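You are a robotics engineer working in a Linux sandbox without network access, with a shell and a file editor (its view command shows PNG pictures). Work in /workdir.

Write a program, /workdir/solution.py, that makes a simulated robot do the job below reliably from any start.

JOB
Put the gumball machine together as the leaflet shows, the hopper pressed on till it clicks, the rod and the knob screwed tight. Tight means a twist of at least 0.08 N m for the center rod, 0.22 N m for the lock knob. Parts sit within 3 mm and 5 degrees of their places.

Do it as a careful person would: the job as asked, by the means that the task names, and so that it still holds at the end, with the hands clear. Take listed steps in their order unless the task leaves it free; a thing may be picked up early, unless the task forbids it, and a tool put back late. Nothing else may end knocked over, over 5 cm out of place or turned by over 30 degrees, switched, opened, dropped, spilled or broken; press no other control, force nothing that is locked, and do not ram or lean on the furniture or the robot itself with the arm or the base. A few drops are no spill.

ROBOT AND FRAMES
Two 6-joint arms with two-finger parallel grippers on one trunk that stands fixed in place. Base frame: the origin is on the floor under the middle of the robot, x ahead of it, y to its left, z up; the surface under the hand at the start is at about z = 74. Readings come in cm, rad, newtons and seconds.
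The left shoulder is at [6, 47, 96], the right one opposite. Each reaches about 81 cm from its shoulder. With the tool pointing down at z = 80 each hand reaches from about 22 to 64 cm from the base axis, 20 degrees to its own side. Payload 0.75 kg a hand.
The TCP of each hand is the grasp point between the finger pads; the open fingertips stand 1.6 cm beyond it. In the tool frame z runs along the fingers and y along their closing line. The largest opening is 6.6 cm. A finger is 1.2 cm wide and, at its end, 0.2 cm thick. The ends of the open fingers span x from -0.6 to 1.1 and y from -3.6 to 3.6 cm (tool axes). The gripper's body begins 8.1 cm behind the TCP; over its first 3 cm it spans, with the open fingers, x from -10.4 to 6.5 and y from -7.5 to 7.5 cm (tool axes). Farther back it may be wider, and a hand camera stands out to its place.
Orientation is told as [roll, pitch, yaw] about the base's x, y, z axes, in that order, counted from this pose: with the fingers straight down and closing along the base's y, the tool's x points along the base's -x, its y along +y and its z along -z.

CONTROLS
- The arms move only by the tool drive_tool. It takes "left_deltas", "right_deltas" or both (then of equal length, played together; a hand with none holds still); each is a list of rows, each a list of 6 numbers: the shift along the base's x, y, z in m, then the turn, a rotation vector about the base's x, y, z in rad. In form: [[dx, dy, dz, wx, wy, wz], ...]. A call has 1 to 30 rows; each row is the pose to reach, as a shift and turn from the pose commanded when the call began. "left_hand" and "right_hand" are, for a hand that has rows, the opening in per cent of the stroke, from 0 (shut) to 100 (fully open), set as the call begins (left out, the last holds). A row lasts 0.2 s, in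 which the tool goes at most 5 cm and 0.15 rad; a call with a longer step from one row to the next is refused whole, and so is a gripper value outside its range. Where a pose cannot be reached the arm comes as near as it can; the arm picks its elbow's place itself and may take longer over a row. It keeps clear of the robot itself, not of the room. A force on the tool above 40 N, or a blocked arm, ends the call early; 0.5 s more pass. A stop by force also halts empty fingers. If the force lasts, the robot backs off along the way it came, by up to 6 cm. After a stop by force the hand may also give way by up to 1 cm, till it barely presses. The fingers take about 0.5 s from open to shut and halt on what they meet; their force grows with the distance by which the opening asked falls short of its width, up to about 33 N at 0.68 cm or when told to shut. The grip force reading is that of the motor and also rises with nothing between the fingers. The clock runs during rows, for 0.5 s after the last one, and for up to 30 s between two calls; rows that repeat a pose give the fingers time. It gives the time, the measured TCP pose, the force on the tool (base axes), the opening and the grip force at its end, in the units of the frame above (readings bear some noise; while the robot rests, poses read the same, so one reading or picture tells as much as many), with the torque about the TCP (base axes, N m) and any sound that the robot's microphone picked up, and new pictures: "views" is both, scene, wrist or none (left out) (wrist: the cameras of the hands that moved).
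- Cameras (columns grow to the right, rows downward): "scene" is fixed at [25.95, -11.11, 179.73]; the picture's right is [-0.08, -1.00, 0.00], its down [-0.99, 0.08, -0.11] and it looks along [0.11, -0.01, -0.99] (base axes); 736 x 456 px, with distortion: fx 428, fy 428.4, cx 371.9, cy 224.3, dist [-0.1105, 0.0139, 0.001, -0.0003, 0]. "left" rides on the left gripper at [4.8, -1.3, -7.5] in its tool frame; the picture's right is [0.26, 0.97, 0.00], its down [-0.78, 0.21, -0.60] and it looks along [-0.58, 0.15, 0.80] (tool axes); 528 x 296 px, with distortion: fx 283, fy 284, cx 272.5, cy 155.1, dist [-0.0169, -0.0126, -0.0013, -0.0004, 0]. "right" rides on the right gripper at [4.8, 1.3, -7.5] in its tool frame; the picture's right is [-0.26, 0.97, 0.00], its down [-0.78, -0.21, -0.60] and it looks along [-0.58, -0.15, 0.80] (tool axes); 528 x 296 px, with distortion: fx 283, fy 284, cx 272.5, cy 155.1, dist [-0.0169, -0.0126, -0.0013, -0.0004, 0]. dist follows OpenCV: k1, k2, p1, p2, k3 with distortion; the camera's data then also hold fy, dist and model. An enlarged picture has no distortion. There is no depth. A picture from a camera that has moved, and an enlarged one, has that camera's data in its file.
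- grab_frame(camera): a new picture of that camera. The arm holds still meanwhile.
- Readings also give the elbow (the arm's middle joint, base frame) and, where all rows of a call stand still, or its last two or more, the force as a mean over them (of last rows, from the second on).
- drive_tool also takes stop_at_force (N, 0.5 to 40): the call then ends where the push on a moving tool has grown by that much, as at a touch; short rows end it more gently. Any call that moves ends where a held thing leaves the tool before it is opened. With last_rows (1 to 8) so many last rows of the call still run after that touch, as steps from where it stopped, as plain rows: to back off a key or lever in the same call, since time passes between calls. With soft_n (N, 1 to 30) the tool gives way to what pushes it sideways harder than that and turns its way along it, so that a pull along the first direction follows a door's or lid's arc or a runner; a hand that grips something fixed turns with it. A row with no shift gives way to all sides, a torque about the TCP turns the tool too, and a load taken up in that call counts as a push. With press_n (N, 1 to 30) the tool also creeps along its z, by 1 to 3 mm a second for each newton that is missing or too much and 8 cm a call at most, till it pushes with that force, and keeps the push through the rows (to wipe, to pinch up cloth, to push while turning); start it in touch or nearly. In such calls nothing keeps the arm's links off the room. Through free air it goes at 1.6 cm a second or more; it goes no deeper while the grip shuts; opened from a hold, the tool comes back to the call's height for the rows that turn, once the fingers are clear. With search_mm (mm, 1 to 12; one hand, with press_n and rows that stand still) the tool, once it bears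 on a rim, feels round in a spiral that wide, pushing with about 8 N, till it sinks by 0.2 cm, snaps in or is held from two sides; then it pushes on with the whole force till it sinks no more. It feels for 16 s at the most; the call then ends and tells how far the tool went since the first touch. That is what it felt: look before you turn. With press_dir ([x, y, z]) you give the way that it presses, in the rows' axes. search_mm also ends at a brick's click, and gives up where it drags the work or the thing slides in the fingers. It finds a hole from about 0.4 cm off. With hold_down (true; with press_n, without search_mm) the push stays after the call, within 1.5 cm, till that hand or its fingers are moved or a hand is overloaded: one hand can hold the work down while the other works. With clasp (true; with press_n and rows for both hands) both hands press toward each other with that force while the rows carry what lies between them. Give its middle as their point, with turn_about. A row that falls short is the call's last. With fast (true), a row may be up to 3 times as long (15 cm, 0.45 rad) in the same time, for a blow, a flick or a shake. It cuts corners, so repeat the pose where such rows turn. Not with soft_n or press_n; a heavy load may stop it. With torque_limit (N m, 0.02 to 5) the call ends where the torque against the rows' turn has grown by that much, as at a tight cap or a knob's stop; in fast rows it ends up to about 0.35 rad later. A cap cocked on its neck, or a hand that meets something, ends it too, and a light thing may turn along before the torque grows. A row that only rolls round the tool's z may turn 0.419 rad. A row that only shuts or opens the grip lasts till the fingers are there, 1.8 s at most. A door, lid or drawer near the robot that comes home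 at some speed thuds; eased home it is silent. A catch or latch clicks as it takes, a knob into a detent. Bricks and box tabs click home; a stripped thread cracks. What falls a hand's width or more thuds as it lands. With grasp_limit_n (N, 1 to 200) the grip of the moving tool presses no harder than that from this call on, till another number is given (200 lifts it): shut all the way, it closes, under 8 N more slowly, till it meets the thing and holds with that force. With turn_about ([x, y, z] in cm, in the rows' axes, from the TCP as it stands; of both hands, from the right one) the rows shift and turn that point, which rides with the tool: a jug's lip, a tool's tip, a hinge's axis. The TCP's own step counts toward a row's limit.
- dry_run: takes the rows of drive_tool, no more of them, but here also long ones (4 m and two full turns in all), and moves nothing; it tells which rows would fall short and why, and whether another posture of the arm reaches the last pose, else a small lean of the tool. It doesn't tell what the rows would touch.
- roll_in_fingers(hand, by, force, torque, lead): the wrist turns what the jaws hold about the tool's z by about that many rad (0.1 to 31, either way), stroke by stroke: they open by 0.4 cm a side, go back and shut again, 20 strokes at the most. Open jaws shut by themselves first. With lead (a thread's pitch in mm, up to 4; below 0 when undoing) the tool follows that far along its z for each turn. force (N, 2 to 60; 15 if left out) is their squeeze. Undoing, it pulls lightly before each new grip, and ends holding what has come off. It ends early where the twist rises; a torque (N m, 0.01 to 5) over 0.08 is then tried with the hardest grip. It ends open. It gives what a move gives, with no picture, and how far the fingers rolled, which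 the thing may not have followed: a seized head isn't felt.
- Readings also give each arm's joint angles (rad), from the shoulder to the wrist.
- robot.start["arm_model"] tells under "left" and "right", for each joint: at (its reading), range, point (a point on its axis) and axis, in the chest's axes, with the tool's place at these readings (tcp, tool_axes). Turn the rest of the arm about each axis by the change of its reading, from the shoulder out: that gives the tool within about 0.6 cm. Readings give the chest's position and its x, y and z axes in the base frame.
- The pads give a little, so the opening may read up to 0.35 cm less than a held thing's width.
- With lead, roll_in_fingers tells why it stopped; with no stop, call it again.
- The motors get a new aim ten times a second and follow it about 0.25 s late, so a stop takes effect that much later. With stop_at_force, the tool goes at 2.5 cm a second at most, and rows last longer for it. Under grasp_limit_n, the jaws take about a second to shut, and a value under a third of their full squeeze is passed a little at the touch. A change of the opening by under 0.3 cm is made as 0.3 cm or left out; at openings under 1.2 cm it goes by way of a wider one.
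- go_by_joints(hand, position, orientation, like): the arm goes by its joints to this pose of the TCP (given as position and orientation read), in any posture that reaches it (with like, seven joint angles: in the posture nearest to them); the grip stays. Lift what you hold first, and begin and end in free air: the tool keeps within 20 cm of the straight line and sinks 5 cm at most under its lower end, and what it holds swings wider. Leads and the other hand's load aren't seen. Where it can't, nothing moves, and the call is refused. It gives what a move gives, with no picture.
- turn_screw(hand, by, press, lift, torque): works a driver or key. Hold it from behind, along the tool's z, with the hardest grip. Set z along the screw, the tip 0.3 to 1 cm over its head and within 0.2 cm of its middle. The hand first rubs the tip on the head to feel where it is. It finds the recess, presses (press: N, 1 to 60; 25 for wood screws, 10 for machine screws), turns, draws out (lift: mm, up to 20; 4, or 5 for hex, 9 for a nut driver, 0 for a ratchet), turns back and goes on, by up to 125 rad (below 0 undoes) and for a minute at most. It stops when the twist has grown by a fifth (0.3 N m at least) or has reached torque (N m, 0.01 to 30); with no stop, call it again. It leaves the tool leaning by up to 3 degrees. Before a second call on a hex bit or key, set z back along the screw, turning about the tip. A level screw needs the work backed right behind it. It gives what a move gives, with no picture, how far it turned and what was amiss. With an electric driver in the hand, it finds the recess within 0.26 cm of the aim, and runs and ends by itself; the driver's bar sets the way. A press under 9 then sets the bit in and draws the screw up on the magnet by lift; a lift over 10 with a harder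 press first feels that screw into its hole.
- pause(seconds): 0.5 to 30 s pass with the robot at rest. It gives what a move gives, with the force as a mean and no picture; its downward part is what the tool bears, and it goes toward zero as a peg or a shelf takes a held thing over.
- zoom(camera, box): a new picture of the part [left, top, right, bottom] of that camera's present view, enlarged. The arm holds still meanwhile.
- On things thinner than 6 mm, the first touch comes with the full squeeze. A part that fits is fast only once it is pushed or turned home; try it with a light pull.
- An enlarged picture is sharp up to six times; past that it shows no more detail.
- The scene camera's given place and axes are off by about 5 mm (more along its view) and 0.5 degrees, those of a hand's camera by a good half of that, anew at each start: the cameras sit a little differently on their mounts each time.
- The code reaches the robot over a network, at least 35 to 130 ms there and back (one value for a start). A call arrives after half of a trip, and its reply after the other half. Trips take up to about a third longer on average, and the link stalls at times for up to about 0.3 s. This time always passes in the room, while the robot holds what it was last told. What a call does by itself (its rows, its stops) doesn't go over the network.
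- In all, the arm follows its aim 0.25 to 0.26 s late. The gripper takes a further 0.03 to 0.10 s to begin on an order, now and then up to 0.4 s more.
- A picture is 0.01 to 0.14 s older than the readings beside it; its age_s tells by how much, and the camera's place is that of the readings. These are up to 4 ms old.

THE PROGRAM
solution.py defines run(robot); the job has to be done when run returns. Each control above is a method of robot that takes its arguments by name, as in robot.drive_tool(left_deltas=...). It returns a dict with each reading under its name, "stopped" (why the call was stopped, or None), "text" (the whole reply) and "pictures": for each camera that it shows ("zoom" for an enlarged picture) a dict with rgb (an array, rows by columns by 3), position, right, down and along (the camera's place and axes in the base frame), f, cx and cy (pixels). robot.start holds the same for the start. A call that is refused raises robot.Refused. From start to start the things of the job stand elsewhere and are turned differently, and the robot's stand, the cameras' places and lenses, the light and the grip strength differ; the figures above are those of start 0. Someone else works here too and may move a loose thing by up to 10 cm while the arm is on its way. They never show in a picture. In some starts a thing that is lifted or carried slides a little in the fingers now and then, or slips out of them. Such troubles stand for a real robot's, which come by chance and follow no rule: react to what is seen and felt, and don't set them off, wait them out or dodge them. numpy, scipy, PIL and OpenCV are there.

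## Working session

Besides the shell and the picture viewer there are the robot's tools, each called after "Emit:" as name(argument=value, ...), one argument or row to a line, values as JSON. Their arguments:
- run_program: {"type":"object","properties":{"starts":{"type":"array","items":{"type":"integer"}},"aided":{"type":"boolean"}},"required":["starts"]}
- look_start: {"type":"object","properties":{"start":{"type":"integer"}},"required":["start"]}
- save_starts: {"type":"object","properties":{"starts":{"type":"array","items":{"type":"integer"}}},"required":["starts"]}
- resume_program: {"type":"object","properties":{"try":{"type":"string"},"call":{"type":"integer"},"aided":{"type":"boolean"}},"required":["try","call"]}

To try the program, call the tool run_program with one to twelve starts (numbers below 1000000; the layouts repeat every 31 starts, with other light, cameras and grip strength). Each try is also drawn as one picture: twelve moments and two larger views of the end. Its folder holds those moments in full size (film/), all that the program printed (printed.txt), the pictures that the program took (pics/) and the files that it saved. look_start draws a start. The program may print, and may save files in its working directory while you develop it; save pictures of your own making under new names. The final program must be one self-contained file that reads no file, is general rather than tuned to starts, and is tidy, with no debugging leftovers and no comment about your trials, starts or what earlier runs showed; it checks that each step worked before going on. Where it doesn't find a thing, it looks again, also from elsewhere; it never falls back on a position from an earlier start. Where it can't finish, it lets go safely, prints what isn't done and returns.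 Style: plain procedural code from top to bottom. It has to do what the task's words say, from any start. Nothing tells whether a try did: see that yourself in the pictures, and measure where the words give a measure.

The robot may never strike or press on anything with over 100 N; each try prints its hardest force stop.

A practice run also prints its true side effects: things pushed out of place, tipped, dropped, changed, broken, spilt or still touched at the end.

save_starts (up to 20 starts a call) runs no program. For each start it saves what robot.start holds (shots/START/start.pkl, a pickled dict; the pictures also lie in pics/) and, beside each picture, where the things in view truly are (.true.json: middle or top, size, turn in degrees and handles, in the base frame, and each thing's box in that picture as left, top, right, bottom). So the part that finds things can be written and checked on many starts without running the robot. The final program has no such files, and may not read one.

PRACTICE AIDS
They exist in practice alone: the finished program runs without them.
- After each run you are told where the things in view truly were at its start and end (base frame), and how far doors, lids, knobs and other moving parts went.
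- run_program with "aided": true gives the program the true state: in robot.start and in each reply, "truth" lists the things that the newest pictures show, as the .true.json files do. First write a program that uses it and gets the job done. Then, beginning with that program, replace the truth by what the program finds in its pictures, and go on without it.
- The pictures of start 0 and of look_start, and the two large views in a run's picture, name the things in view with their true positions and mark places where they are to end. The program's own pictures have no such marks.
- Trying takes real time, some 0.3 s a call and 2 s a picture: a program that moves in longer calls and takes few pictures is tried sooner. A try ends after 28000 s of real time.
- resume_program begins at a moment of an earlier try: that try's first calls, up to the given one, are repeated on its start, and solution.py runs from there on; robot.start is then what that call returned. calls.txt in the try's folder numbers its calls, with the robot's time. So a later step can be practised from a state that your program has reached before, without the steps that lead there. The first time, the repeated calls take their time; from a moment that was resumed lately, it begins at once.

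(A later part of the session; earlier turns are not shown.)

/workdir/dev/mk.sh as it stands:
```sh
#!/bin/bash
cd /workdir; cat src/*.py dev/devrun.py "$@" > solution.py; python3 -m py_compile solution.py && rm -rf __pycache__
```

```bash
cd /workdir; cat src/f_planning.py
```

```text
# ---------------------------------------------------------------- making room and bringing things within reach

WORK_REACH = 51.5
MARGIN = 0.6
HAND_OVER = np.array([30.0, 0.0, TABLE_Z])
SPOTS = GRID[::5, ::5].reshape(-1, 3)
NO_LANE = np.zeros((0, 3))


def footprint(name, place, extra=0.0):
    """Points all over the ground that a part covers at this place."""
    place, (x, y, radius, _) = (place, PLINTH) if name == "base" else body_of(name, place)
    angles = (np.arange(24) + 0.5) * np.pi / 12
    ways = np.column_stack([np.cos(angles), np.sin(angles), np.zeros(24)])
    rim = np.clip(ways * 1.6, -1, 1) * [x, y, 0] + ways * (radius + extra)
    return apply(place, np.vstack([rim, 0.65 * rim[::2], 0.3 * rim[::4]]))


def inside_area(world, points):
    cells = np.clip(np.round((points - GRID[0, 0])[..., :2] / CELL).astype(int), 0, np.array(GRID.shape[:2]) - 1)
    return world["area"][cells[..., 0], cells[..., 1]]


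def from_shoulder(points, hand="right"):
    return np.linalg.norm(points[..., :2] - SHOULDER[hand][:2], axis=-1)


def room_for(name, hand, grip, place):
    """The points that an arm takes up when it grips a part at this place."""
    return arm_points(hand, place @ grip, hand_points(open_width(name, grip)))


def hindrance(world, things, points, margin=0.0):
    """What it costs to have these points clear: for the things that must be moved first, and for coming near others."""
    gaps = np.array([clearance(world, [], points)] + [gap_to(thing, points) for thing in things]) - margin
    tolls = np.array([np.inf] + [thing[2] for thing in things])
    return tolls[gaps < 0.6].sum() + 0.5 * (3 - gaps[gaps >= 0.6].min(initial=3))


def grip_cost(world, things, name, hand, grip, place, margin=0.0):
    tool = place @ grip
    if not in_reach(hand, tool, SPAN - margin) or apply(tool, HAND_POINTS)[:, 2].min() < TABLE_Z + 1.6:
        return np.inf
    return (hindrance(world, things, room_for(name, hand, grip, place), margin) + 3 * tilt_of(grip @ pose(rot=DOWN))
            + 0.2 * abs(joints_for(hand, tool)[5]) + 0.15 * max(length(wrist_of(hand, tool)) - 56, 0))


def grip_choices(world, things, name, place, margin=0.0):
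    """The ways to take a part at this place, best first, as (cost, hand, tool pose in the part's frame)."""
    choices = [(grip_cost(world, things, name, hand, grip, place, margin), hand, grip)
               for grip in (low_grips(name, place) if tipped(place) else grips(name)) for hand in HANDS]
    return sorted([choice for choice in choices if choice[0] < np.inf], key=lambda choice: choice[0])


def around(world, name, fixed=()):
    """What the hand has to keep clear of when it goes for a part."""
    return obstacles(world, machine(world) if name in machine(world) else [name], fixed)


def grown_machine(world, name):
    """The room that the machine takes up by the time a part is due, at the site that is meant for it."""
    site = pose(world["shift"]) @ placed(world, "base")
    bodies = [BODIES["base"]] + [(5.2, 5.2, 0, 13.5)] * (name not in LOWER_PARTS) + [(0, 0, 6.0, ROD_TOP)] * (name in UPPER_PARTS)
    return [(site, body, np.inf) for body in bodies]


def plan_fitting(world, name, choices):
    """The cost of the best of these grips with which the right hand can fit a part, that grip, and the part's seat."""
    _, spot, count, _ = SEATS[name]
    site, best = grown_machine(world, name)[0][0], (np.inf, None, None)
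    top = ROD_TOP + 1 if name in UPPER_PARTS else spot[2] + 5
    for cost, hand, grip in choices:
        upright, across = grip[2, 2] < -0.999, name not in LENGTHS or grip_width(name, grip) in (LENGTHS["cup"], GRIPS["mechanism"][1])
        if hand == "right" and across and stands_up(grip) and (upright or name not in ("cup", "mechanism", "globe")) and cost < best[0]:
            for yaw in np.arange(count) * 2 * np.pi / count:
                tool = raised(site @ pose(spot, yaw=yaw) @ grip, top - spot[2])
                total = (cost + 0.4 * abs(wrap(yaw_of(tool @ pose(rot=DOWN)) - 0.4)) + 0.1 * max(length(wrist_of(hand, tool)) - 57, 0))
                if total < best[0] and in_reach(hand, tool, SPAN + 1.5):
                    best = (total, grip, pose(spot, yaw=yaw))
    return best


def effort(world, name, place, passes):
    """Roughly what it will cost to fit a part from this place, given the cost of having each hand pass it on."""
    choices = grip_choices(world, obstacles(world, machine(world) + [name]) + grown_machine(world, name), name, place, MARGIN)
    return min([plan_fitting(world, name, choices)[0]] + [cost + passes[hand] for cost, hand, grip in choices if stands_up(grip)])


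def plan_place(world, name, choices, lane, fixed):
    """The cost, hand, grip and place for setting a part down off the lane, where it is handy for fitting."""
    things, size = obstacles(world, [name], fixed) + grown_machine(world, "cup"), BODIES[name][1] + BODIES[name][2]
    low = lane[lane[:, 2] < TABLE_Z + BODIES[name][3] + 1]
    spots = SPOTS[inside_area(world, SPOTS) > min(size, 4.5) - 0.7]
    spots = spots[np.linalg.norm(spots[:, None, :2] - low[:, :2], axis=2).min(1, initial=99) > 1.2 * size + 1.2]
    later = 3 * ramp(from_shoulder(spots), 55, 62) + 6 * ramp(from_shoulder(spots), 66, 74) * (not len(lane)) + 1.5 * ramp(np.linalg.norm(spots - things[-1][0][:3, 3], axis=1), 19, 11)
    if name not in LOWER_PARTS:
        later += ramp(np.linalg.norm(spots - HAND_OVER, axis=1), 14, 6)
    guesses = later + sum(np.where(sideways_gap(thing, spots) < size + 1.2, thing[2], 0) for thing in things)
    plans, kinds, now = [], [], placed(world, name)
    for cost, hand, grip in choices:
        kinds.append((hand, round(grip[2, 0], 2), grip_width(name, grip)))
        rest = pose() if stands_up(grip) else pose(-now[:3, 3] * [1, 1, 0] - TABLE_Z * UP) @ now
        for swing in (0, 0.5, -0.5, 1.2, -1.2)[:(kinds.count(kinds[-1]) == 1) * (5 if tipped(now) else 3)]:
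            ahead = pose(yaw=swing - yaw_of(rest @ grip @ pose(rot=DOWN))) @ rest
            able = [in_reach(hand, pose([SHOULDER[hand][0] + far, SHOULDER[hand][1], TABLE_Z]) @ ahead @ grip) for far in range(130)]
            reach = np.array(able)[from_shoulder(spots, hand).astype(int)]
            for k in [k for k in np.argsort(guesses) if reach[k] and guesses[k] < np.inf][:120:3]:
                place = pose(spots[k], yaw=heading(hand, spots[k])) @ ahead
                there = grip_cost(world, things, name, hand, grip, place) + hindrance(world, things, footprint(name, place, 0.6))
                plans.append((cost + there + later[k], hand, grip, place))
    best, judged = (np.inf, None, None, None), []
    passes = {"left": 6, "right": 4} if len(lane) or fixed else {"left": 40, "right": 30 if "right" in [kind[0] for kind in kinds] else 4}
    for plan in sorted(plans, key=lambda plan: plan[0]):
        if plan[0] < best[0] and len(judged) < 25 and all(length((plan[3] - other)[:3, 3]) > 2 for other in judged):
            judged.append(plan[3])
            best = min(best, (plan[0] + effort(world, name, plan[3], passes), *plan[1:]), key=lambda plan: plan[0])
    return best


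def make_room(world, points, lane, fixed):
    """Moves one loose part out of the room that these points take up. Tells whether any was in the way."""
    for name in loose(world):
        if name not in fixed and gap_to(body_of(name, placed(world, name)), points) < 0.6:
            relay(world, name, np.vstack([points, lane]), fixed)
            return True
    return False


def relay(world, name, lane=NO_LANE, fixed=()):
    """Moves a part to a handier place off the lane, after those that are in the way of that, or notes that it is stuck."""
    for _ in range(6):
        choices = grip_choices(world, around(world, name, fixed), name, placed(world, name))
        cost, hand, grip, place = plan_place(world, name, choices, lane, fixed)
        if cost == np.inf:
            break
        print("   relay", name, round(cost, 1), hand, place[:2, 3], round(np.degrees(tilt_of(grip @ pose(rot=DOWN)))))  # DBG
        room = [room_for(name, hand, grip, end) for end in (placed(world, name), place)] + [footprint(name, place, 0.6)]
        if not make_room(world, np.vstack(room), lane, (*fixed, name)):
            pick(world, name, hand, grip)
            put_down(world, hand, raised(place, placed(world, "table")[2, 3] - TABLE_Z))
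            review(world)
            world["stuck"].clear()
            return
    print("   stuck", name)  # DBG
    world["stuck"].add(name)


def fetch(world, name):
    """Gets a part into the right hand, with a grip that suits its seat."""
    for _ in range(6):
        choices = grip_choices(world, around(world, name), name, placed(world, name))
        cost, grip, world["seats"][name] = plan_fitting(world, name, choices)
        if grip is None or cost > choices[0][0] + 7 and name not in world["stuck"]:
            relay(world, name)
        elif not make_room(world, room_for(name, "right", grip, placed(world, name)), NO_LANE, (name,)):
            print("   fetch", name, round(cost, 1), round(np.degrees(tilt_of(grip @ pose(rot=DOWN)))))  # DBG
            pick(world, name, "right", grip)
            return
    world["stuck"].clear()
    raise astray(world, name, "can't be brought within reach")


def plan_site(world):
    """The shift of the base after which the right hand can work upright over it and all parts can be reached."""
    base = placed(world, "base")
    sites = SPOTS[from_shoulder(SPOTS) < WORK_REACH - 0.7]
    shifts = sites[inside_area(world, sites[:, None] + 0.8 * footprint("base", base * ([1, 1, 1, 0]))).min(1) > 0] - base[:3, 3]
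    if from_shoulder(base[:3, 3]) < WORK_REACH:
        shifts = np.vstack([np.zeros(3), shifts[np.linalg.norm(shifts, axis=1) > 2]])
    sites, lengths = base[:3, 3] + shifts, np.linalg.norm(shifts, axis=1)
    costs = (2 * (lengths > 0) + 0.1 * lengths + 0.2 * np.abs(from_shoulder(sites) - 48)
             + 8 * ramp(np.linalg.norm(sites - HAND_OVER, axis=1), 17, 8))
    for name in loose(world) + ["stand"]:
        place = placed(world, name)
        way = footprint(name, place) - np.linspace(0.1, 1, 10)[:, None, None, None] * shifts[:, None]
        gaps = gap_to((base, PLINTH), way).min(0)
        toll = 100 if name in ("stand", "rod", *world["stuck"]) else TOLLS[name]
        costs += np.where((gaps < 1.2) & (lengths > 0), toll, 0) + 0.5 * ramp(gaps, 4, 1)
        if name != "stand":
            choices = [choice for margin in (MARGIN, 0) for choice in
                       grip_choices(world, obstacles(world, ["base", name]), name, place, margin)][:40]
            body = (5.2, 5.2, 0, 9.0 if name in LOWER_PARTS else 13.5)
            now = grip_choices(world, around(world, name), name, place)
            least = np.full(len(shifts), now[0][0] + 8 if now and name != "rod" else 50.0)
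            for cost, hand, grip in choices:
                gaps = gap_to((base, body), room_for(name, hand, grip, place) - shifts[:, None])
                tight = 5 * (not in_reach(hand, place @ grip, SPAN - MARGIN)) + 5 * ramp(gaps, 2, 1)
                least = np.where(gaps > 1, np.minimum(least, cost + tight + 4 * (hand == "left")), least)
            costs += least
    return shifts[costs.argmin()]


def plan_slide(world, shift):
    """The hand and the grip that can slide the base farthest along this shift, and the places on the way."""
    base, things, best = placed(world, "base"), around(world, "base"), (np.inf,)
    for _, hand, grip in grip_choices(world, things, "base", base):
        way = [pose(share * shift) @ base for share in np.linspace(0, 1, 11)]
        costs = np.maximum.accumulate([grip_cost(world, things, "base", hand, grip, place) for place in way])
        for tenths in range(1, 11):
            best = min(best, (costs[tenths] - 0.7 * tenths, hand, grip, way[:tenths + 1]), key=lambda plan: plan[0])
    if best[0] == np.inf:
        raise Trouble("no hand can slide the base")
    return best[1:]


def slide_base(world, hand, grip, shift):
    grasp(world, "base", hand, grip)
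    start = placed(world, hand)
    goal = pose(shift) @ start
    glide(world, hand, [goal], pace=1.0, free=False)
    glide(world, hand, [pose(difference(goal, placed(world, hand))[:3] * [1, 1, 0]) @ goal], pace=0.7, free=False)
    glide(world, hand, [placed(world, hand)], free=False)
    set_fingers(world, hand, open_width("base", grip))
    world["local"]["base"] = pose(difference(placed(world, hand), start)[:3] * [1, 1, 0]) @ world["local"]["base"]
    glide(world, hand, [raised(placed(world, hand), 6)], pace=1.5)
    find(world, ["base"])


def bring_base(world):
    """Slides the base, which is too heavy to lift, to the site for the work."""
    for _ in range(12):
        world["shift"] = shift = plan_site(world)
        if not shift.any():
            return
        lane = np.vstack([footprint("base", pose(share * shift) @ placed(world, "base"), 0.6) for share in np.linspace(0.1, 1, 10)])
        if not (make_room(world, lane, NO_LANE, ("rod",)) or keep_in_reach(world, (5.2, 5.2, 0, 9.0), lane)):
            hand, grip, way = plan_slide(world, shift)
            if not make_room(world, np.vstack([room_for("base", hand, grip, place) for place in way]), lane, ()):
                print("   slide", hand, shift, len(way), round(np.degrees(tilt_of(grip @ pose(rot=DOWN)))))  # DBG
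                slide_base(world, hand, grip, (way[-1] - way[0])[:3, 3])
    raise Trouble("the base can't be brought within reach")


def keep_in_reach(world, body, lane=NO_LANE):
    """Moves one part that the machine would put out of reach if it had this size. Tells whether there was any."""
    for name in loose(world):
        things = obstacles(world, machine(world) + [name]) + [(grown_machine(world, name)[0][0], body, np.inf)]
        if (name not in LOWER_PARTS or body[3] <= 9) and name not in ("rod", *world["stuck"]):
            if not grip_choices(world, things, name, placed(world, name), MARGIN):
                relay(world, name, lane)
                return True
    return False


def prepare(world, name):
    """Sees to it that the machine, grown by this part, will leave the later ones within reach."""
    if name == "cup":
        bring_base(world)
    for _ in range(6 * (name in ("hopper", "rod"))):
        if not keep_in_reach(world, (5.2, 5.2, 0, 13.5) if name == "hopper" else (0, 0, 6.0, ROD_TOP)):
            break
```

```bash
cd /workdir; cat src/g_fitting.py src/h_screwing.py src/i_main.py
```

```text
# ---------------------------------------------------------------- fitting the parts

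# For each part, in the leaflet's order: what it goes on, its place in the base's frame, in how many turns it fits
# there, and how far it slides in. For a screwed part the place is where it stands on the start of its thread.
SEATS = {"cup": ("base", (0, 0.73, 4.19), 2, 0.55), "mechanism": ("base", (0, -4.91, 4.48), 1, 4.5),
         "hopper": ("base", (0, 0, 8.5), 2, 0.55), "wheel": ("hopper", (0, 0, 9.6), 6, 3.9),
         "plate": ("wheel", (0, 0, 10.5), 3, 1.6), "rod": ("hopper", (0, 0, 12.9), 12, 0.6),
         "globe": ("hopper", (0, 0, 9.6), 12, 1.85), "ring": ("hopper", (0, 0, 18.5), 12, 0.75),
         "lid": ("rod", (0, 0, 19.1), 12, 4.2), "knob": ("rod", (0, 0, 22.75), 12, 0.55)}
ROD_TOP = 23.3
LOWER_PARTS = ("cup", "mechanism", "hopper")
UPPER_PARTS = ("globe", "ring", "lid", "knob")
# These go over a stud. They are held lightly for that, so that they can right themselves on it.
THREADED_ON = ("wheel", "rod", "lid", "knob")
FROM_SIDE, FROM_FRONT = -1.6, -0.5


def seat_pose(world, name):
    """Where a part belongs. One that slides over another is centred on that one."""
    place, host = placed(world, "base") @ world["seats"][name], placed(world, SEATS[name][0])
    if SEATS[name][0] != "base":
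        place[:3, 3] = apply(host, UP * (inverse(host) @ place)[2, 3])
    return place


def off_seat(world, name):
    return difference(placed(world, name), seat_pose(world, name))


def watch_pose(world, target, best_yaw, best_lean=0.45, ray=(-0.62, 0.08, 0.78)):
    """A pose of the left hand, clear of the right one, whose camera sees this point from the side along the ray."""
    things, points = obstacles(world), hand_points(FULL_OPENING)
    other = arm_points("right", placed(world, "right"), carried_points(world, "right"))
    choices = [(1.5 * abs(wrap(yaw - best_yaw)) + distance / 12 + 1.5 * abs(lean - best_lean), yaw, lean, distance)
               for yaw in heading("left", target) + np.linspace(-1.35, 1.35, 19) for lean in np.arange(0.15, 0.8, 0.15)
               for distance in (30, 33, 36, 40, 45) if lean > best_lean - 0.31]
    for _, yaw, lean, distance in sorted(choices):
        rot = turn([0, 0, yaw]) @ turn([0, -lean, 0]) @ DOWN
        tool = pose(target - rot @ (world["mount"]["left"][:3, 3] + distance * np.array(ray)), rot)
        spots = arm_points("left", tool, points)
        if (in_reach("left", tool, SPAN - 1) and tool[0, 3] > 19 and clearance(world, things, spots) > 3
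                and np.linalg.norm(spots[:, None] - other, axis=2).min() > 8):
            return tool
    raise Trouble("the left hand has no place from which to watch")


def change_sides(world, target):
    """Takes the left hand round the right one, from its place beside the machine to that before it or back."""
    first = yaw_of(placed(world, "left") @ pose(rot=DOWN))
    for yaw in np.linspace(first, FROM_FRONT if world["watching"] == FROM_SIDE else FROM_SIDE, 4)[1:]:
        travel(world, "left", watch_pose(world, target, yaw))
    world["watching"] = yaw


def take_post(world, target):
    travel(world, "left", watch_pose(world, target, FROM_SIDE), width=FULL_OPENING)
    world["watching"] = FROM_SIDE


def watch(world, camera, name, points):
    """Measures a part and the machine in a picture enlarged on these points. Gives the names of those that were seen."""
    view, names = snap(world, camera, points), machine(world)[::-1]
    if world["held"].get("right") != name:
        return [other for other in dict.fromkeys([name] + names) if observe(world, view, other)]
    if camera == "right":
        return [name] * observe_held(world, "right", view) + [other for other in names if observe(world, view, other)]
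    return [other for other in names[::-1] + [name] if observe(world, view, other)]


def watch_seat(world, name):
    """Has both hands' cameras measure a part where it meets its seat. Tells whether either saw it."""
    radius = 0.75 * max(BODIES[name][:3]) + 1.8
    points = placed(world, name)[:3, 3] + corners(radius, -3, 3)
    return name in watch(world, "right", name, points) + watch(world, "left", name, points)


def square_up_hopper(world):
    """The plug under the hopper is oblong. Holds the hopper up for the left hand's camera to see which way that lies."""
    grip = inverse(world["local"]["hopper"])
    place = pose([30, -10, 111], yaw=1.0 - yaw_of(grip @ pose(rot=DOWN)))
    travel(world, "right", place @ grip)
    travel(world, "left", watch_pose(world, place[:3, 3], FROM_SIDE, 0.95, (-0.83, 0.1, 0.55)), width=FULL_OPENING)
    loosen_grip(world, "right", 0.5)
    observe_held(world, "right", snap(world, "right", outline(world, "hopper", 1.5)))
    view = snap(world, "left", outline(world, "hopper", 2.0))
    observe(world, view, "hopper")
    view["pose"], place = placed(world, "left eye"), placed(world, "hopper")
    fits = [fit_pose(view, HOPPER_PLUG, place @ pose(yaw=yaw), np.diag([3e-3] * 3 + [1e-5] * 3), [(MESHES["hopper"], place)])
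            for yaw in (0, np.pi / 2)]
    print("   plug", [fit and round(fit["merit"], 2) for fit in fits], tr("hopper"), round(np.degrees(yaw_of(place))))  # DBG
    if not all(fits):
        raise Trouble("the hopper's plug doesn't show")
    if fits[1]["merit"] > fits[0]["merit"]:
        set_frame(world, "hopper", "right", world["local"]["hopper"] @ pose(yaw=np.pi / 2), np.zeros(6))
        loosen_grip(world, "right", 1.0)
    park(world, "left")
    world["seats"]["hopper"] = plan_fitting(world, "hopper", [(0, "right", inverse(world["local"]["hopper"]))])[2]
    if world["seats"]["hopper"] is None:
        raise Trouble("the hopper can't be turned to fit")


def nudge(world, shift, angle=0.0, wait=0, **options):
    """Shifts the right hand's aim and turns it about its own axis, leaving the lead on each joint as it is."""
    first = world["aim"]["right"]
    last = joints_for("right", pose(shift) @ forward("right", first)[0]) + [0, 0, 0, 0, 0, angle]
    return drive(world, "right", [first] * wait + [last] * 3, **options)


def bring_over(world, name):
    """Carries the held part over the machine and has both hands' cameras measure it there."""
    entry = SEATS[name][3]
    top = max(placed(world, other)[2, 3] + BODIES[other][3] for other in machine(world))
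    travel(world, "right", tool_for(world, "right", raised(seat_pose(world, name), max(entry + 2, top + 1.2 - seat_pose(world, name)[2, 3]))))
    take_post(world, seat_pose(world, name)[:3, 3] + UP * entry)
    loosen_grip(world, "right", 1.0)
    loosen(world, "base", [0.2, 0.2, 0, 0, 0, 0.02])
    points = np.vstack([outline(world, other, 0.7) for other in machine(world) + [name]])
    seen = watch(world, "right", name, points) + watch(world, "left", name, points)
    report(world, "over", name)  # DBG
    if not set(seen) & set(machine(world)):
        raise Trouble("the machine isn't where it was")


def line_up(world, name, offset):
    """Holds the part just over the mouth of its seat, as exactly as the cameras can tell."""
    goal = lambda gap: tool_for(world, "right", pose(offset + UP * (SEATS[name][3] + gap)) @ seat_pose(world, name))
    glide(world, "right", [goal(1.0)], pace=1.5, grasp_limit_n=4 if name in THREADED_ON else 200)
    for attempt in range(7):
        settle(world, "right", goal(0.4), world["local"][name][:3, 3], 0.05 if attempt else 0.15)
        loosen_grip(world, "right", 0.15)
        watch_seat(world, name)
        report(world, "lined", name)  # DBG
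        if attempt in (0, 3):
            change_sides(world, placed(world, name)[:3, 3])
            watch_seat(world, name)
            report(world, "other side", name)  # DBG
        miss = off_seat(world, name)
        if attempt and length(miss[:2] - offset[:2]) < 0.05 + 0.01 * attempt and length(miss[3:]) < 0.022 + 0.003 * attempt:
            return


def lower(world, name):
    """Lowers the part in short steps until it bears on something. Tells whether it has gone into its seat."""
    start, sent, lag, force, entry = world["read"]["right"][2, 3], 0.0, 0.0, 0.0, SEATS[name][3]
    height = lambda: off_seat(world, name)[2]
    guided = lambda: entry > 3 and height() < entry - 1.9
    while (height() > (0.3 if force > 3.5 else -0.2 if name in THREADED_ON else -0.5)
           and lag < (0.9 if guided() else 0.33 if name in THREADS else 0.55)):
        step = 0.35 if height() > 0.9 else 0.17
        force = nudge(world, -step * UP)["right_mean force"][2]
        sent += step
        lag = sent - start + world["read"]["right"][2, 3]
        print("    low", round(sent, 2), round(lag, 2), (off_seat(world, name)[:3] * 10).round(1), world["reply"]["right_mean force"])  # DBG
    if force > 8:
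        nudge(world, UP * max(lag - 0.15, 0))
    loosen_grip(world, "right", 0.5)
    watch_seat(world, name)
    report(world, "lowered", name)  # DBG
    return sits(world, name) or guided()


def sits(world, name):
    miss = off_seat(world, name)
    return (length(miss[:2]) < 0.3 and miss[2] < np.clip(0.3 * SEATS[name][3], 0.3, 0.45)
            and length(miss[3:5]) < max(0.07, 0.25 / MESHES[name]["radius"]))


def latched(world):
    """The hopper's catch snaps when it takes and pops when it lets go."""
    return world["heard"].rfind("snap") > world["heard"].rfind("pop")


def press_home(world, name):
    """Takes the hopper, or the lid that bears on it, by its middle and pushes straight down until the hopper clicks."""
    straddle(world, name)
    set_fingers(world, "right", 0, 5, grasp_limit_n=200)
    aside = off_seat(world, "hopper")[:3] * [1, 1, 0]
    if length(aside) > 0.15:
        nudge(world, -aside)
    way, first = -UP - 0.16 * turn([0, 0, world["aim"]["right"][0]])[:, 0], world["aim"]["right"]
    for _ in range(10):
        if latched(world) or nudge(world, 0.5 * way)["stopped"]:
            break
        print("    press", world["reply"]["right_ft_force"], tr("hopper"))  # DBG
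    drive(world, "right", [first] * 3)
    set_fingers(world, "right", GRIPS[name][1] + 1.3)
    if not latched(world):
        raise Trouble("the hopper doesn't click")
    pin(world, "hopper", SEATS["hopper"][1][2])


def insert(world, name):
    """Sets the held part into its seat, trying beside the first aim where it catches on the rim."""
    if name == "hopper":
        square_up_hopper(world)
    bring_over(world, name)
    for x, y in ((0, 0), (0, 0), (0.12, 0), (-0.12, 0), (0, 0.12), (0, -0.12)):
        line_up(world, name, np.array([x, y, 0]))
        if lower(world, name):
            let_go(world, "right", SEATS[name][0], [0.05, 0.05, 0.1, 0.015, 0.015, 0.015])
            return
    raise Trouble(f"the {name} doesn't go into its place")


def inspect(world, name):
    """Tells whether a part that the fingers have left sits in its place. It may have slid there by itself."""
    view = snap(world, "left", np.vstack([outline(world, name, 1.0), apply(seat_pose(world, name), MESHES[name]["points"])]))
    left_at, stuck = world["local"][name], measure(world, view, name)
    world["local"][name] = inverse(placed(world, SEATS[name][0])) @ seat_pose(world, name)
    home = measure(world, view, name)
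    if stuck and (not home or stuck["merit"] > home["merit"] + 0.02):
        world["local"][name] = left_at
    seen = watch_seat(world, name)
    report(world, "inspected", name)  # DBG
    return seen and sits(world, name)


def revisit(world, name):
    """Brings the empty hands back to a part that was left on the machine. Tells whether it sits in its place."""
    place = seat_pose(world, name)
    top = max(placed(world, other)[2, 3] + BODIES[other][3] for other in machine(world))
    travel(world, "right", pose([*place[:2, 3], top + 3.5], turn([0, 0, 0.4]) @ DOWN), width=FULL_OPENING)
    take_post(world, place[:3, 3])
    loosen(world, "base", [0.2, 0.2, 0, 0, 0, 0.03])
    loosen(world, name, [0.1, 0.1, 0.2, 0.02, 0.02, 0.05])
    if "hopper" in machine(world) and not latched(world):
        loosen(world, "hopper", [0.3, 0.3, 0.05, 0.01, 0.01, 0.03])
    for camera in HANDS:
        watch(world, camera, "base", np.vstack([outline(world, other, 0.7) for other in machine(world)]))
    return inspect(world, name)


def pin(world, name, height):
    """Notes that a part is now fast at this height in the base."""
    host = placed(world, SEATS[name][0])
    local = inverse(host) @ placed(world, "base") @ pose(UP * height, yaw=yaw_of(inverse(placed(world, "base")) @ placed(world, name)))
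    set_frame(world, name, SEATS[name][0], pose(local[:3, 3] * UP, yaw=yaw_of(local)), [0.03, 0.03, 0.05, 0.003, 0.003, 0.02])


# ---------------------------------------------------------------- screwing

# For each screwed part: the twist (N m) beyond which it counts as tight, and its height then.
THREADS = {"rod": (0.13, 12.3), "knob": (0.26, 22.2)}
PITCH = 0.1
STROKE = np.pi / 3
FREE_STROKES = 31


def roll(world, angle, wait=0, push=0.0, **options):
    """Turns the right hand about its own axis. It follows the thread down and gives way to what pushes it."""
    axes = turn([0, 0, world["aim"]["right"][0]])
    force = (world["reply"].get("right_mean force") or np.zeros(3)) @ axes - push * UP
    give = axes @ ((force - np.clip(force, -1, 1)) * [0.012, 0.06, 0.03])
    reply = nudge(world, give - UP * PITCH * angle / (2 * np.pi), angle, wait, **options)
    if reply["stopped"] or "lid" in machine(world) and not latched(world):
        raise Trouble("the hand was stopped while it turned" if reply["stopped"] else "the hopper has come loose")
    return reply["right_moment"][2]


def roll_back(world, name, angle):
    nudge(world, np.zeros(3), -angle, 2, width=GRIPS[name][1] + 1.3, fast=True)


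def straddle(world, name):
    """Sets the open fingers, upright, on both sides of a part that stands in its place, square to two flats."""
    flats, place = GRIP_STEPS.get(name, 12), placed(world, name)
    tools = [pose(place[:3, 3], yaw=yaw_of(place) + 2 * np.pi * k / flats) @ pose([0.1, 0, GRIPS[name][0] + TIP[2]], DOWN) for k in range(flats)]
    tool = min(tools, key=lambda tool: abs(joints_for("right", tool)[5] + STROKE / 2))
    set_fingers(world, "right", open_width(name, tool), 2)
    glide(world, "right", [raised(tool, 0.3)], pace=1.0)
    watch_seat(world, name)
    settle(world, "right", pose(placed(world, name)[:3, 3] - place[:3, 3]) @ tool, TIP * [0, 0, 1], 0.06, 8, 0.7)
    world["way"]["right"] = np.zeros(6)
    drive(world, "right", [joints_for("right", world["read"]["right"]) + world["bias"]["right"]] * 2)


def run_down(world, name):
    """Runs a part down the free length of its thread with a light grip, noting the twist that reads as none."""
    twists = world["idle twists"]
    while len(twists) < FREE_STROKES and (len(twists) < 6 or np.mean(twists[-2:]) < np.median(twists) + 0.08):
        twists.append(roll(world, STROKE, 3, width=0, grasp_limit_n=14))
        print("   ", len(twists), twists[-1], world["reply"]["right_mean force"], opening(world, "right"), tr(name))  # DBG
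        roll_back(world, name, STROKE)
    return np.median(twists)


def tighten(world, name, idle):
    """Turns on in small steps, and with the hardest grip once the twist rises, until it has clearly passed the mark."""
    seated, excess, turned, level = False, 0.0, 0.0, forward("right", world["aim"]["right"])[0][2, 3]
    while turned < 4 * np.pi:
        set_fingers(world, "right", 0, 5, grasp_limit_n=7 if seated else 14)
        if abs(opening(world, "right") - GRIPS[name][1]) > 0.25:
            raise Trouble(f"the {name} didn't come between the fingers")
        if seated:
            roll(world, 0.0, grasp_limit_n=14, width=0)
        stroke, most = 0.0, STROKE / 2 if seated and name == "knob" else STROKE
        while stroke < most - 0.01:
            step = min(STROKE / 12 if seated else STROKE / 3, most - stroke)
            twist_now = roll(world, step, push=6.0 * seated, **({"grasp_limit_n": 200, "width": 0} if seated else {})) - idle
            if twist_now > 0.03:
                twist_now = (twist_now + call(world, "pause", seconds=0.5)["right_moment"][2] - idle) / 2
            stroke, turned = stroke + step, turned + step * (3 if seated else 1)
            seated, excess = seated or twist_now > 0.05, excess + max(twist_now - THREADS[name][0], 0)
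            print("   ", round(np.degrees(stroke)), round(twist_now, 3), world["reply"]["right_mean force"], opening(world, "right"), tr(name), tr("base"))  # DBG
            if excess > 0.2:
                break
        level -= PITCH * stroke / (2 * np.pi)
        nudge(world, UP * max(level - forward("right", world["aim"]["right"])[0][2, 3], 0))
        roll_back(world, name, stroke * (excess <= 0.2))
        if excess > 0.2:
            return
    raise Trouble(f"the {name} doesn't get tight")


def screw_down(world, name):
    fix_aim(world, "right")
    straddle(world, name)
    idle = run_down(world, name)
    mark(world, name + "_run")  # DBG
    tighten(world, name, idle)
    pin(world, name, THREADS[name][1])


# ---------------------------------------------------------------- the job

def install(world, name):
    """Does one step of the leaflet, or what is left of it."""
    if name in loose(world) or not revisit(world, name):
        prepare(world, name)
        fetch(world, name)
        world["idle twists"] = []
        mark(world, name + "_held")  # DBG
        insert(world, name)
        mark(world, name + "_in")  # DBG
        if name not in ("hopper", *THREADS):
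            draw_back(world, "right", name)
        if not inspect(world, name):
            raise Trouble(f"the {name} doesn't sit in its place")
    if name in ("hopper", "lid", "knob") and not latched(world):
        press_home(world, "hopper" if name == "hopper" else "lid")
    if name in THREADS:
        screw_down(world, name)
    draw_back(world, "right", name)
    if name == "knob" and not latched(world):
        raise Trouble("the hopper has come loose")


def clear_hands(world):
    """Sets down what a hand still holds and takes the hands up and away."""
    for hand in HANDS:
        name = world["held"].get(hand)
        if name:
            glide(world, hand, [raised(placed(world, hand), 1 + SEATS[name][3])], pace=1.0)
            put_down(world, hand, world["taken from"])
        elif opening(world, hand) < FULL_OPENING - 1:
            set_fingers(world, hand, opening(world, hand) + 0.8)
        park(world, hand)


def assemble(world, todo):
    while todo:
        try:
            mark(world, todo[0])  # DBG
            clear_hands(world)
            review(world)
            install(world, todo[0])
            todo.pop(0)
            world["mishaps"] = 0
        except Trouble as trouble:
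            world["mishaps"] += 1
            if world["mishaps"] > 5:
                raise
            print(f"{todo[0]}: {trouble}; trying again")


def run(robot):
    world, todo = new_world(robot), list(SEATS)
    try:
        survey(world)
        assemble(world, todo)
        print("The gumball machine is put together.")
    except (Trouble, robot.Refused) as trouble:
        print(f"Stopped: {trouble}. Not done: {', '.join(todo)}.")
    for _ in range(3):
        with suppress(Trouble, robot.Refused):
            clear_hands(world)
```

```bash
cd /workdir; cat dev/devrun.py dev/xlib4.py dev/xfull.py dev/ps.sh dev/lg.sh dev/sub.py; cat dev/ms.py
```

```text
# ---- dev harness
import pickle,traceback,time
LOG=[]; OBS=[]; TRUTH={}
import builtins
DBG=open('dbg.txt','w')
def print(*a,**k):
    builtins.print(*a,file=DBG,flush=True)
def say(*a):
    print(*a); builtins.print(*a)
np.set_printoptions(precision=2,suppress=True,linewidth=200)
class Proxy:
    def __init__(s,r): s.r=r; s.start=r.start; s.Refused=r.Refused; s.note(r.start)
    def note(s,rep):
        t=rep.get('truth')
        if t:
            for x in (t if isinstance(t,list) else t['things']):
                n=x['name'].split()[-1]
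                if n in MESHES and 'foot_top_z' in x: TRUTH[n]=x
    def __getattr__(s,n):
        def f(**kw):
            rep=getattr(s.r,n)(**kw); s.note(rep); LOG.append((n,kw,{k:v for k,v in rep.items() if k not in('pictures',)}))
            extra=[l for l in rep['text'].split('\n') if not l.startswith(('stops so far','left','right','chest','clock','truth','picture','zoom','1','2','3','4','5','6')) and l.strip() or 'out of reach' in l]
            if n not in('zoom','grab_frame') and (extra or rep['stopped']): print('   #%d %s: %s'%(len(LOG),n,' | '.join(extra)[:420]))
            return rep
        return f
_measure=measure
def measure(world,view,name):
    before=placed(world,name); f=_measure(world,view,name)
    OBS.append(dict(call=len(LOG),name=name,view=dict({k:v for k,v in view.items() if k not in('image','looks','rgb')},jpg=view.setdefault('_j',None) if view.get('_j') is not None else view.update(_j=cv2.imencode('.jpg',view['rgb'],[1,95])[1]) or view['_j']),before=before,fit=f,
        frames={n:placed(world,n) for n in world['local']},parent=dict(world['parent']),width={h:opening(world,h) for h in HANDS},doubt=None if f is None else f['rates']@world['doubt']@f['rates'].T))
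    if VERBOSE: print('   obs%d #%d %s %s'%(len(OBS)-1,len(LOG),view['camera'],name),'none' if f is None else 'n%d m%.2f s%.0f %s'%(f['count'],f['merit'],f['surprise'],(f['step']*[10,10,10,57,57,57]).round(1)))
    return f
VERBOSE=True
def from_truth(world):
    for n,x in TRUTH.items():
        set_frame(world,n,'table',pose([x['centre'][0],x['centre'][1],x['foot_top_z'][0]-74],yaw=np.radians(x['yaw']-90*(n=='rod'))),[.3,.3,0,0,0,.03])
    x=TRUTH['rod']; set_frame(world,'stand','table',pose([x['centre'][0],x['centre'][1],0]),[.3,.3,0,0,0,.03])
    world['back']=x['centre'][0]+11
def tell(world,*names):
    for n in names:
        x=TRUTH[n]; T=placed(world,n); c=apply(T,[0,0,BODIES[n][3]/2])
        print('   TRUE',n,x['centre'],x['yaw'],'tilt',x['tilt'],x['foot_top_z'],'| est',c.round(2),round(np.degrees(yaw_of(T)),1),'tilt',round(np.degrees(tilt_of(T)),1))
real_run=run
def run(robot):
    t0=time.process_time()
    try: main(Proxy(robot))
    except Exception: say(traceback.format_exc()[-700:])
    finally: pickle.dump(dict(log=LOG,obs=OBS),open('log.pkl','wb')); print('cpu',round(time.process_time()-t0),'calls',len(LOG))
def checkpoint(world,tag):
    w={k:v for k,v in world.items() if k not in('robot',)}
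    w['reply']={k:v for k,v in w['reply'].items() if k!='pictures'}; w['lens']={c:{k:v for k,v in l.items() if k!='rgb'} for c,l in w['lens'].items()}
    pickle.dump((w,TRUTH,CALL0[0]+len(LOG)),open('cp_%s.pkl'%tag,'wb')); print('CHECKPOINT',tag,CALL0[0]+len(LOG))
CALL0=[0]
def restore(robot,path):
    w,t,n=pickle.load(open(path,'rb')); w['robot']=robot; w.setdefault('heard',''); w.setdefault('astray',set()); w.setdefault('mishaps',0); TRUTH.update(t); CALL0[0]=n
    return w
def rel(world,name,seat):
    return (difference(inverse(placed(world,'base'))@placed(world,name),seat)*[10,10,10,57,57,57]).round(1)
def true_rel(name):
    if name not in TRUTH or 'base' not in TRUTH: return ''
    b,x=TRUTH['base'],TRUTH[name]; d=turn([0,0,-np.radians(b['yaw'])])@(np.array(x['centre'])-b['centre'])
    return 'true rel %s foot %.1f yaw %.0f tilt %d base %s %s'%(d[:2].round(2),x['foot_top_z'][0]-74,wrap(x['yaw']-b['yaw'],360),x['tilt'],b['centre'][:2],b['yaw'])
def true_rel(name):
    if name not in TRUTH or 'base' not in TRUTH: return ''
    b,x=TRUTH['base'],TRUTH[name]; d=turn([0,0,-np.radians(b['yaw'])])@(np.array(x['centre'])-b['centre'])
    return 'true rel %s foot %.1f yaw %.0f tilt %d base %s %s'%(d[:2].round(2),x['foot_top_z'][0]-74,wrap(x['yaw']-b['yaw'],360),x['tilt'],b['centre'][:2],b['yaw'])
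def tr(n): x=TRUTH.get(n); return x and (x['centre'],x['yaw'])
def true_w(name):
    if name not in TRUTH or 'base' not in TRUTH: return ''
    x=TRUTH[name]; b=TRUTH['base']; d=np.array(x['centre'])-b['centre']
    return 'TRUE %s foot %.1f yaw %.0f tilt %d'%(d[:2].round(1),x['foot_top_z'][0]-74,x['yaw']-b['yaw'],x['tilt'])
def report(world,tag,name):
    print('  ',tag,name,(off_seat(world,name)*[10,10,10,57,57,57]).round(1),true_w(name),'w',opening(world,'right'))
MARKS={}
def mark(world,tag):
    MARKS[tag]=MARKS.get(tag,0)+1
    print('T',world['reply']['clock'],end=' '); checkpoint(world,tag+('' if MARKS[tag]==1 else str(MARKS[tag])))
def main(robot): real_run(robot)
#!/bin/bash
cd /workdir; export OMP_NUM_THREADS=1 OPENBLAS_NUM_THREADS=1
dev/py dev/plansim.py "range($1,$2,2)" > /tmp/o0 2>&1 & dev/py dev/plansim.py "range($1+1,$2,2)" > /tmp/o1 2>&1; wait; cat /tmp/o0 /tmp/o1 | sort -n
#!/bin/bash
# brief log of a run
grep -v "^   obs\|tried\|^    low\|^    press\|^CHECK\|pick miss" /workdir/runs/$1/dbg.txt | cut -c1-${2:-170}
def sub(p,a,b,n=1):
    p='/workdir/src/'+p if '/' not in p else p
    s=open(p).read(); assert s.count(a)==n,(p,a,s.count(a)); open(p,'w').write(s.replace(a,b))
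import sys,re,glob,collections,numpy as np
D=collections.defaultdict(list)
for f in [x for a in sys.argv[1:] for x in glob.glob('/workdir/runs/%s*/dbg.txt'%a)]:
    cur=None
    for l in open(f):
        m=re.match(r'CHECKPOINT ([a-z]+)(_held|_in)?',l)
        if m: cur=(m[1],m[2] or '')
        m=re.match(r'   obs\d+ #\d+ (\w+) (\w+) n(\d+) m([\d.]+) s(\d+)',l)
        if m and cur and (m[2]==cur[0] or m[1]=='scene'): D[m[2],m[1],'' if m[1]=='scene' else cur[1]].append((float(m[4]),int(m[3])))
for k in sorted(D):
    a=np.array(D[k]); print('%-28s'%' '.join(k),len(a),np.percentile(a[:,0],[0,5,50]).round(2),'n',np.percentile(a[:,1],[0,50]).round())
```

```bash
cd /workdir; time dev/ps.sh 0 31 2>&1 | tail -40
```

```text
0 Sr3/0 (68) me>l0 ho~19 wh>l47 wh~28 pl>l0 pl~10 kn~36 (68) [ 40. -13.] 15s
1 wh>r0 Sr13/0 (60) me>l0 ho~19 pl>l0 kn>l19 (68) [ 43. -17.] 22s
2 Sr8/0 cu>r0 (60) me>l0 ho~36 pl>l36 kn>r36 (60) [ 46. -16.] 18s
3 Sr8/0 (60) wh>r47 ho~28 wh~19 pl>l19 kn~28 (68) [ 44. -18.] 12s
4 Sr6/0 cu>l0 (68) me>l0 ho~19 wh>l0 pl~28 kn~36 (68) [ 40. -12.] 17s
5 ri>r0 Sl23/18 cu>l0 (42) me>l0 ho>l0 wh>l47 wh~28 pl>l28 ro~19 kn>l0 kn~10 (51) [ 36. -11.] 27s
6 Sr7/0 (68) me>l0 ho>l0 wh>l10 pl>l10 ro~10 kn~10 (68) [ 41. -14.] 16s
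7 Sr8/0 (51) me>l28 wh>l51 ho~19 wh~19 pl>l0 pl~36 (60) [38. -7.] 17s
8 Sr3/0 (51) me>l0 wh>r43 ho~28 wh~10 pl>l10 kn~36 (60) [ 45. -18.] 17s
9 ri>r0 Sr15/0 cu>r28 (42) me>l0 ho>l0 ho~19 pl~10 ro~10 kn~19 (42) [ 35. -13.] 24s
10 Sr4/0 (60) me>r19 ho~19 pl>l36 (60) [ 44. -19.] 15s
11 cu>r19 me>l0 Sl27/35 Sr7/0 (60) ho>l0 pl>l0 ro~28 kn~19 (68) [ 44. -18.] 32s
12 Sr2/0 (60) me>l0 ho>l19 wh~36 pl~19 (60) [ 44. -16.] 19s
13 wh>r0 Sr8/9 cu>l0 (51) me>l0 pl~36 kn~43 (60) [ 45. -16.] 27s
14 ri>r0 Sr9/0 (60) me>l19 ho~19 wh~19 pl~10 kn~19 (68) [ 42. -18.] 20s
15 kn>r0 Sr21/0 cu>l0 (51) me>l0 ho>l0 wh~43 pl~36 (51) [ 43. -23.] 25s
16 ri>r10 Sr26/18 cu>l28 (34) me>l0 ho>l0 wh>l47 pl>l19 ro~19 (42) [ 35. -18.] 20s
17 Sr6/0 cu>l0 (51) me>l0 ho~36 wh~19 pl>l19 kn>l19 (60) [ 38. -15.] 17s
18 Sr11/0 cu>l0 (51) me>l0 ho>l10 wh~36 pl>l28 ro~10 (51) [ 40. -21.] 20s
19 Sr5/0 (60) me>r0 ho~28 wh>l36 pl~28 (60) [ 42. -12.] 12s
20 (60) me>l0 ho~19 wh~36 pl>l19 (68) [ 41. -13.] 10s
21 ri>r0 Sr13/0 cu>l0 (51) me>l0 ho~43 wh~28 pl>l19 ro~10 kn>l28 (68) [ 40. -15.] 18s
22 Sr13/0 cu>l0 (68) me>l0 ho>l0 ho~19 wh~19 pl>l19 (68) [ 40. -14.] 20s
23 ri>r0 Sr12/0 cu>l10 (51) ho~36 wh~43 pl>l0 pl~10 ro~10 kn~28 (51) [ 37. -16.] 22s
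24 (60) me>l0 wh~36 pl>l0 ri~36 (68) [ 42. -12.] 9s
25 ri>r10 Sr12/0 cu>r19 (51) ho>l28 wh~10 pl>l28 ro~19 kn>l10 (60) [ 43. -20.] 20s
26 Sr6/0 (25) me>l0 ho~10 pl>l19 (34) [ 30. -16.] 16s
27 ri>r0 Sr8/0 cu>l0 (60) me>l0 ho~28 wh>l0 wh~19 ro~10 kn>l28 (68) [ 42. -12.] 24s
28 ri>r0 Sl18/9 Sr9/0 cu>l0 (60) me>l0 ho~28 wh>l0 pl>l0 kn>r28 (60) [ 39. -14.] 28s
29 kn>r10 Sr23/0 cu>l0 (42) me>l10 ho>l0 wh~19 pl>l28 ro~10 (42) [ 35. -17.] 23s
30 li>r28 kn>r0 Sr31/9 cu>l0 (42) ho>l0 wh~51 ro>r10 pl~28 li~28 (42) [ 44. -28.] 23s
real	5m30.064s
user	10m17.087s
sys	0m0.382s
```

```bash
cd /workdir; dev/mk.sh dev/xlib4.py dev/xfull.py; df -h /workdir /tmp | tail -2; du -sh runs
```

```text
/dev/vda        252G  5.9G   76G   8% /
/dev/vda        252G  5.9G   76G   8% /
4.1G	runs
```

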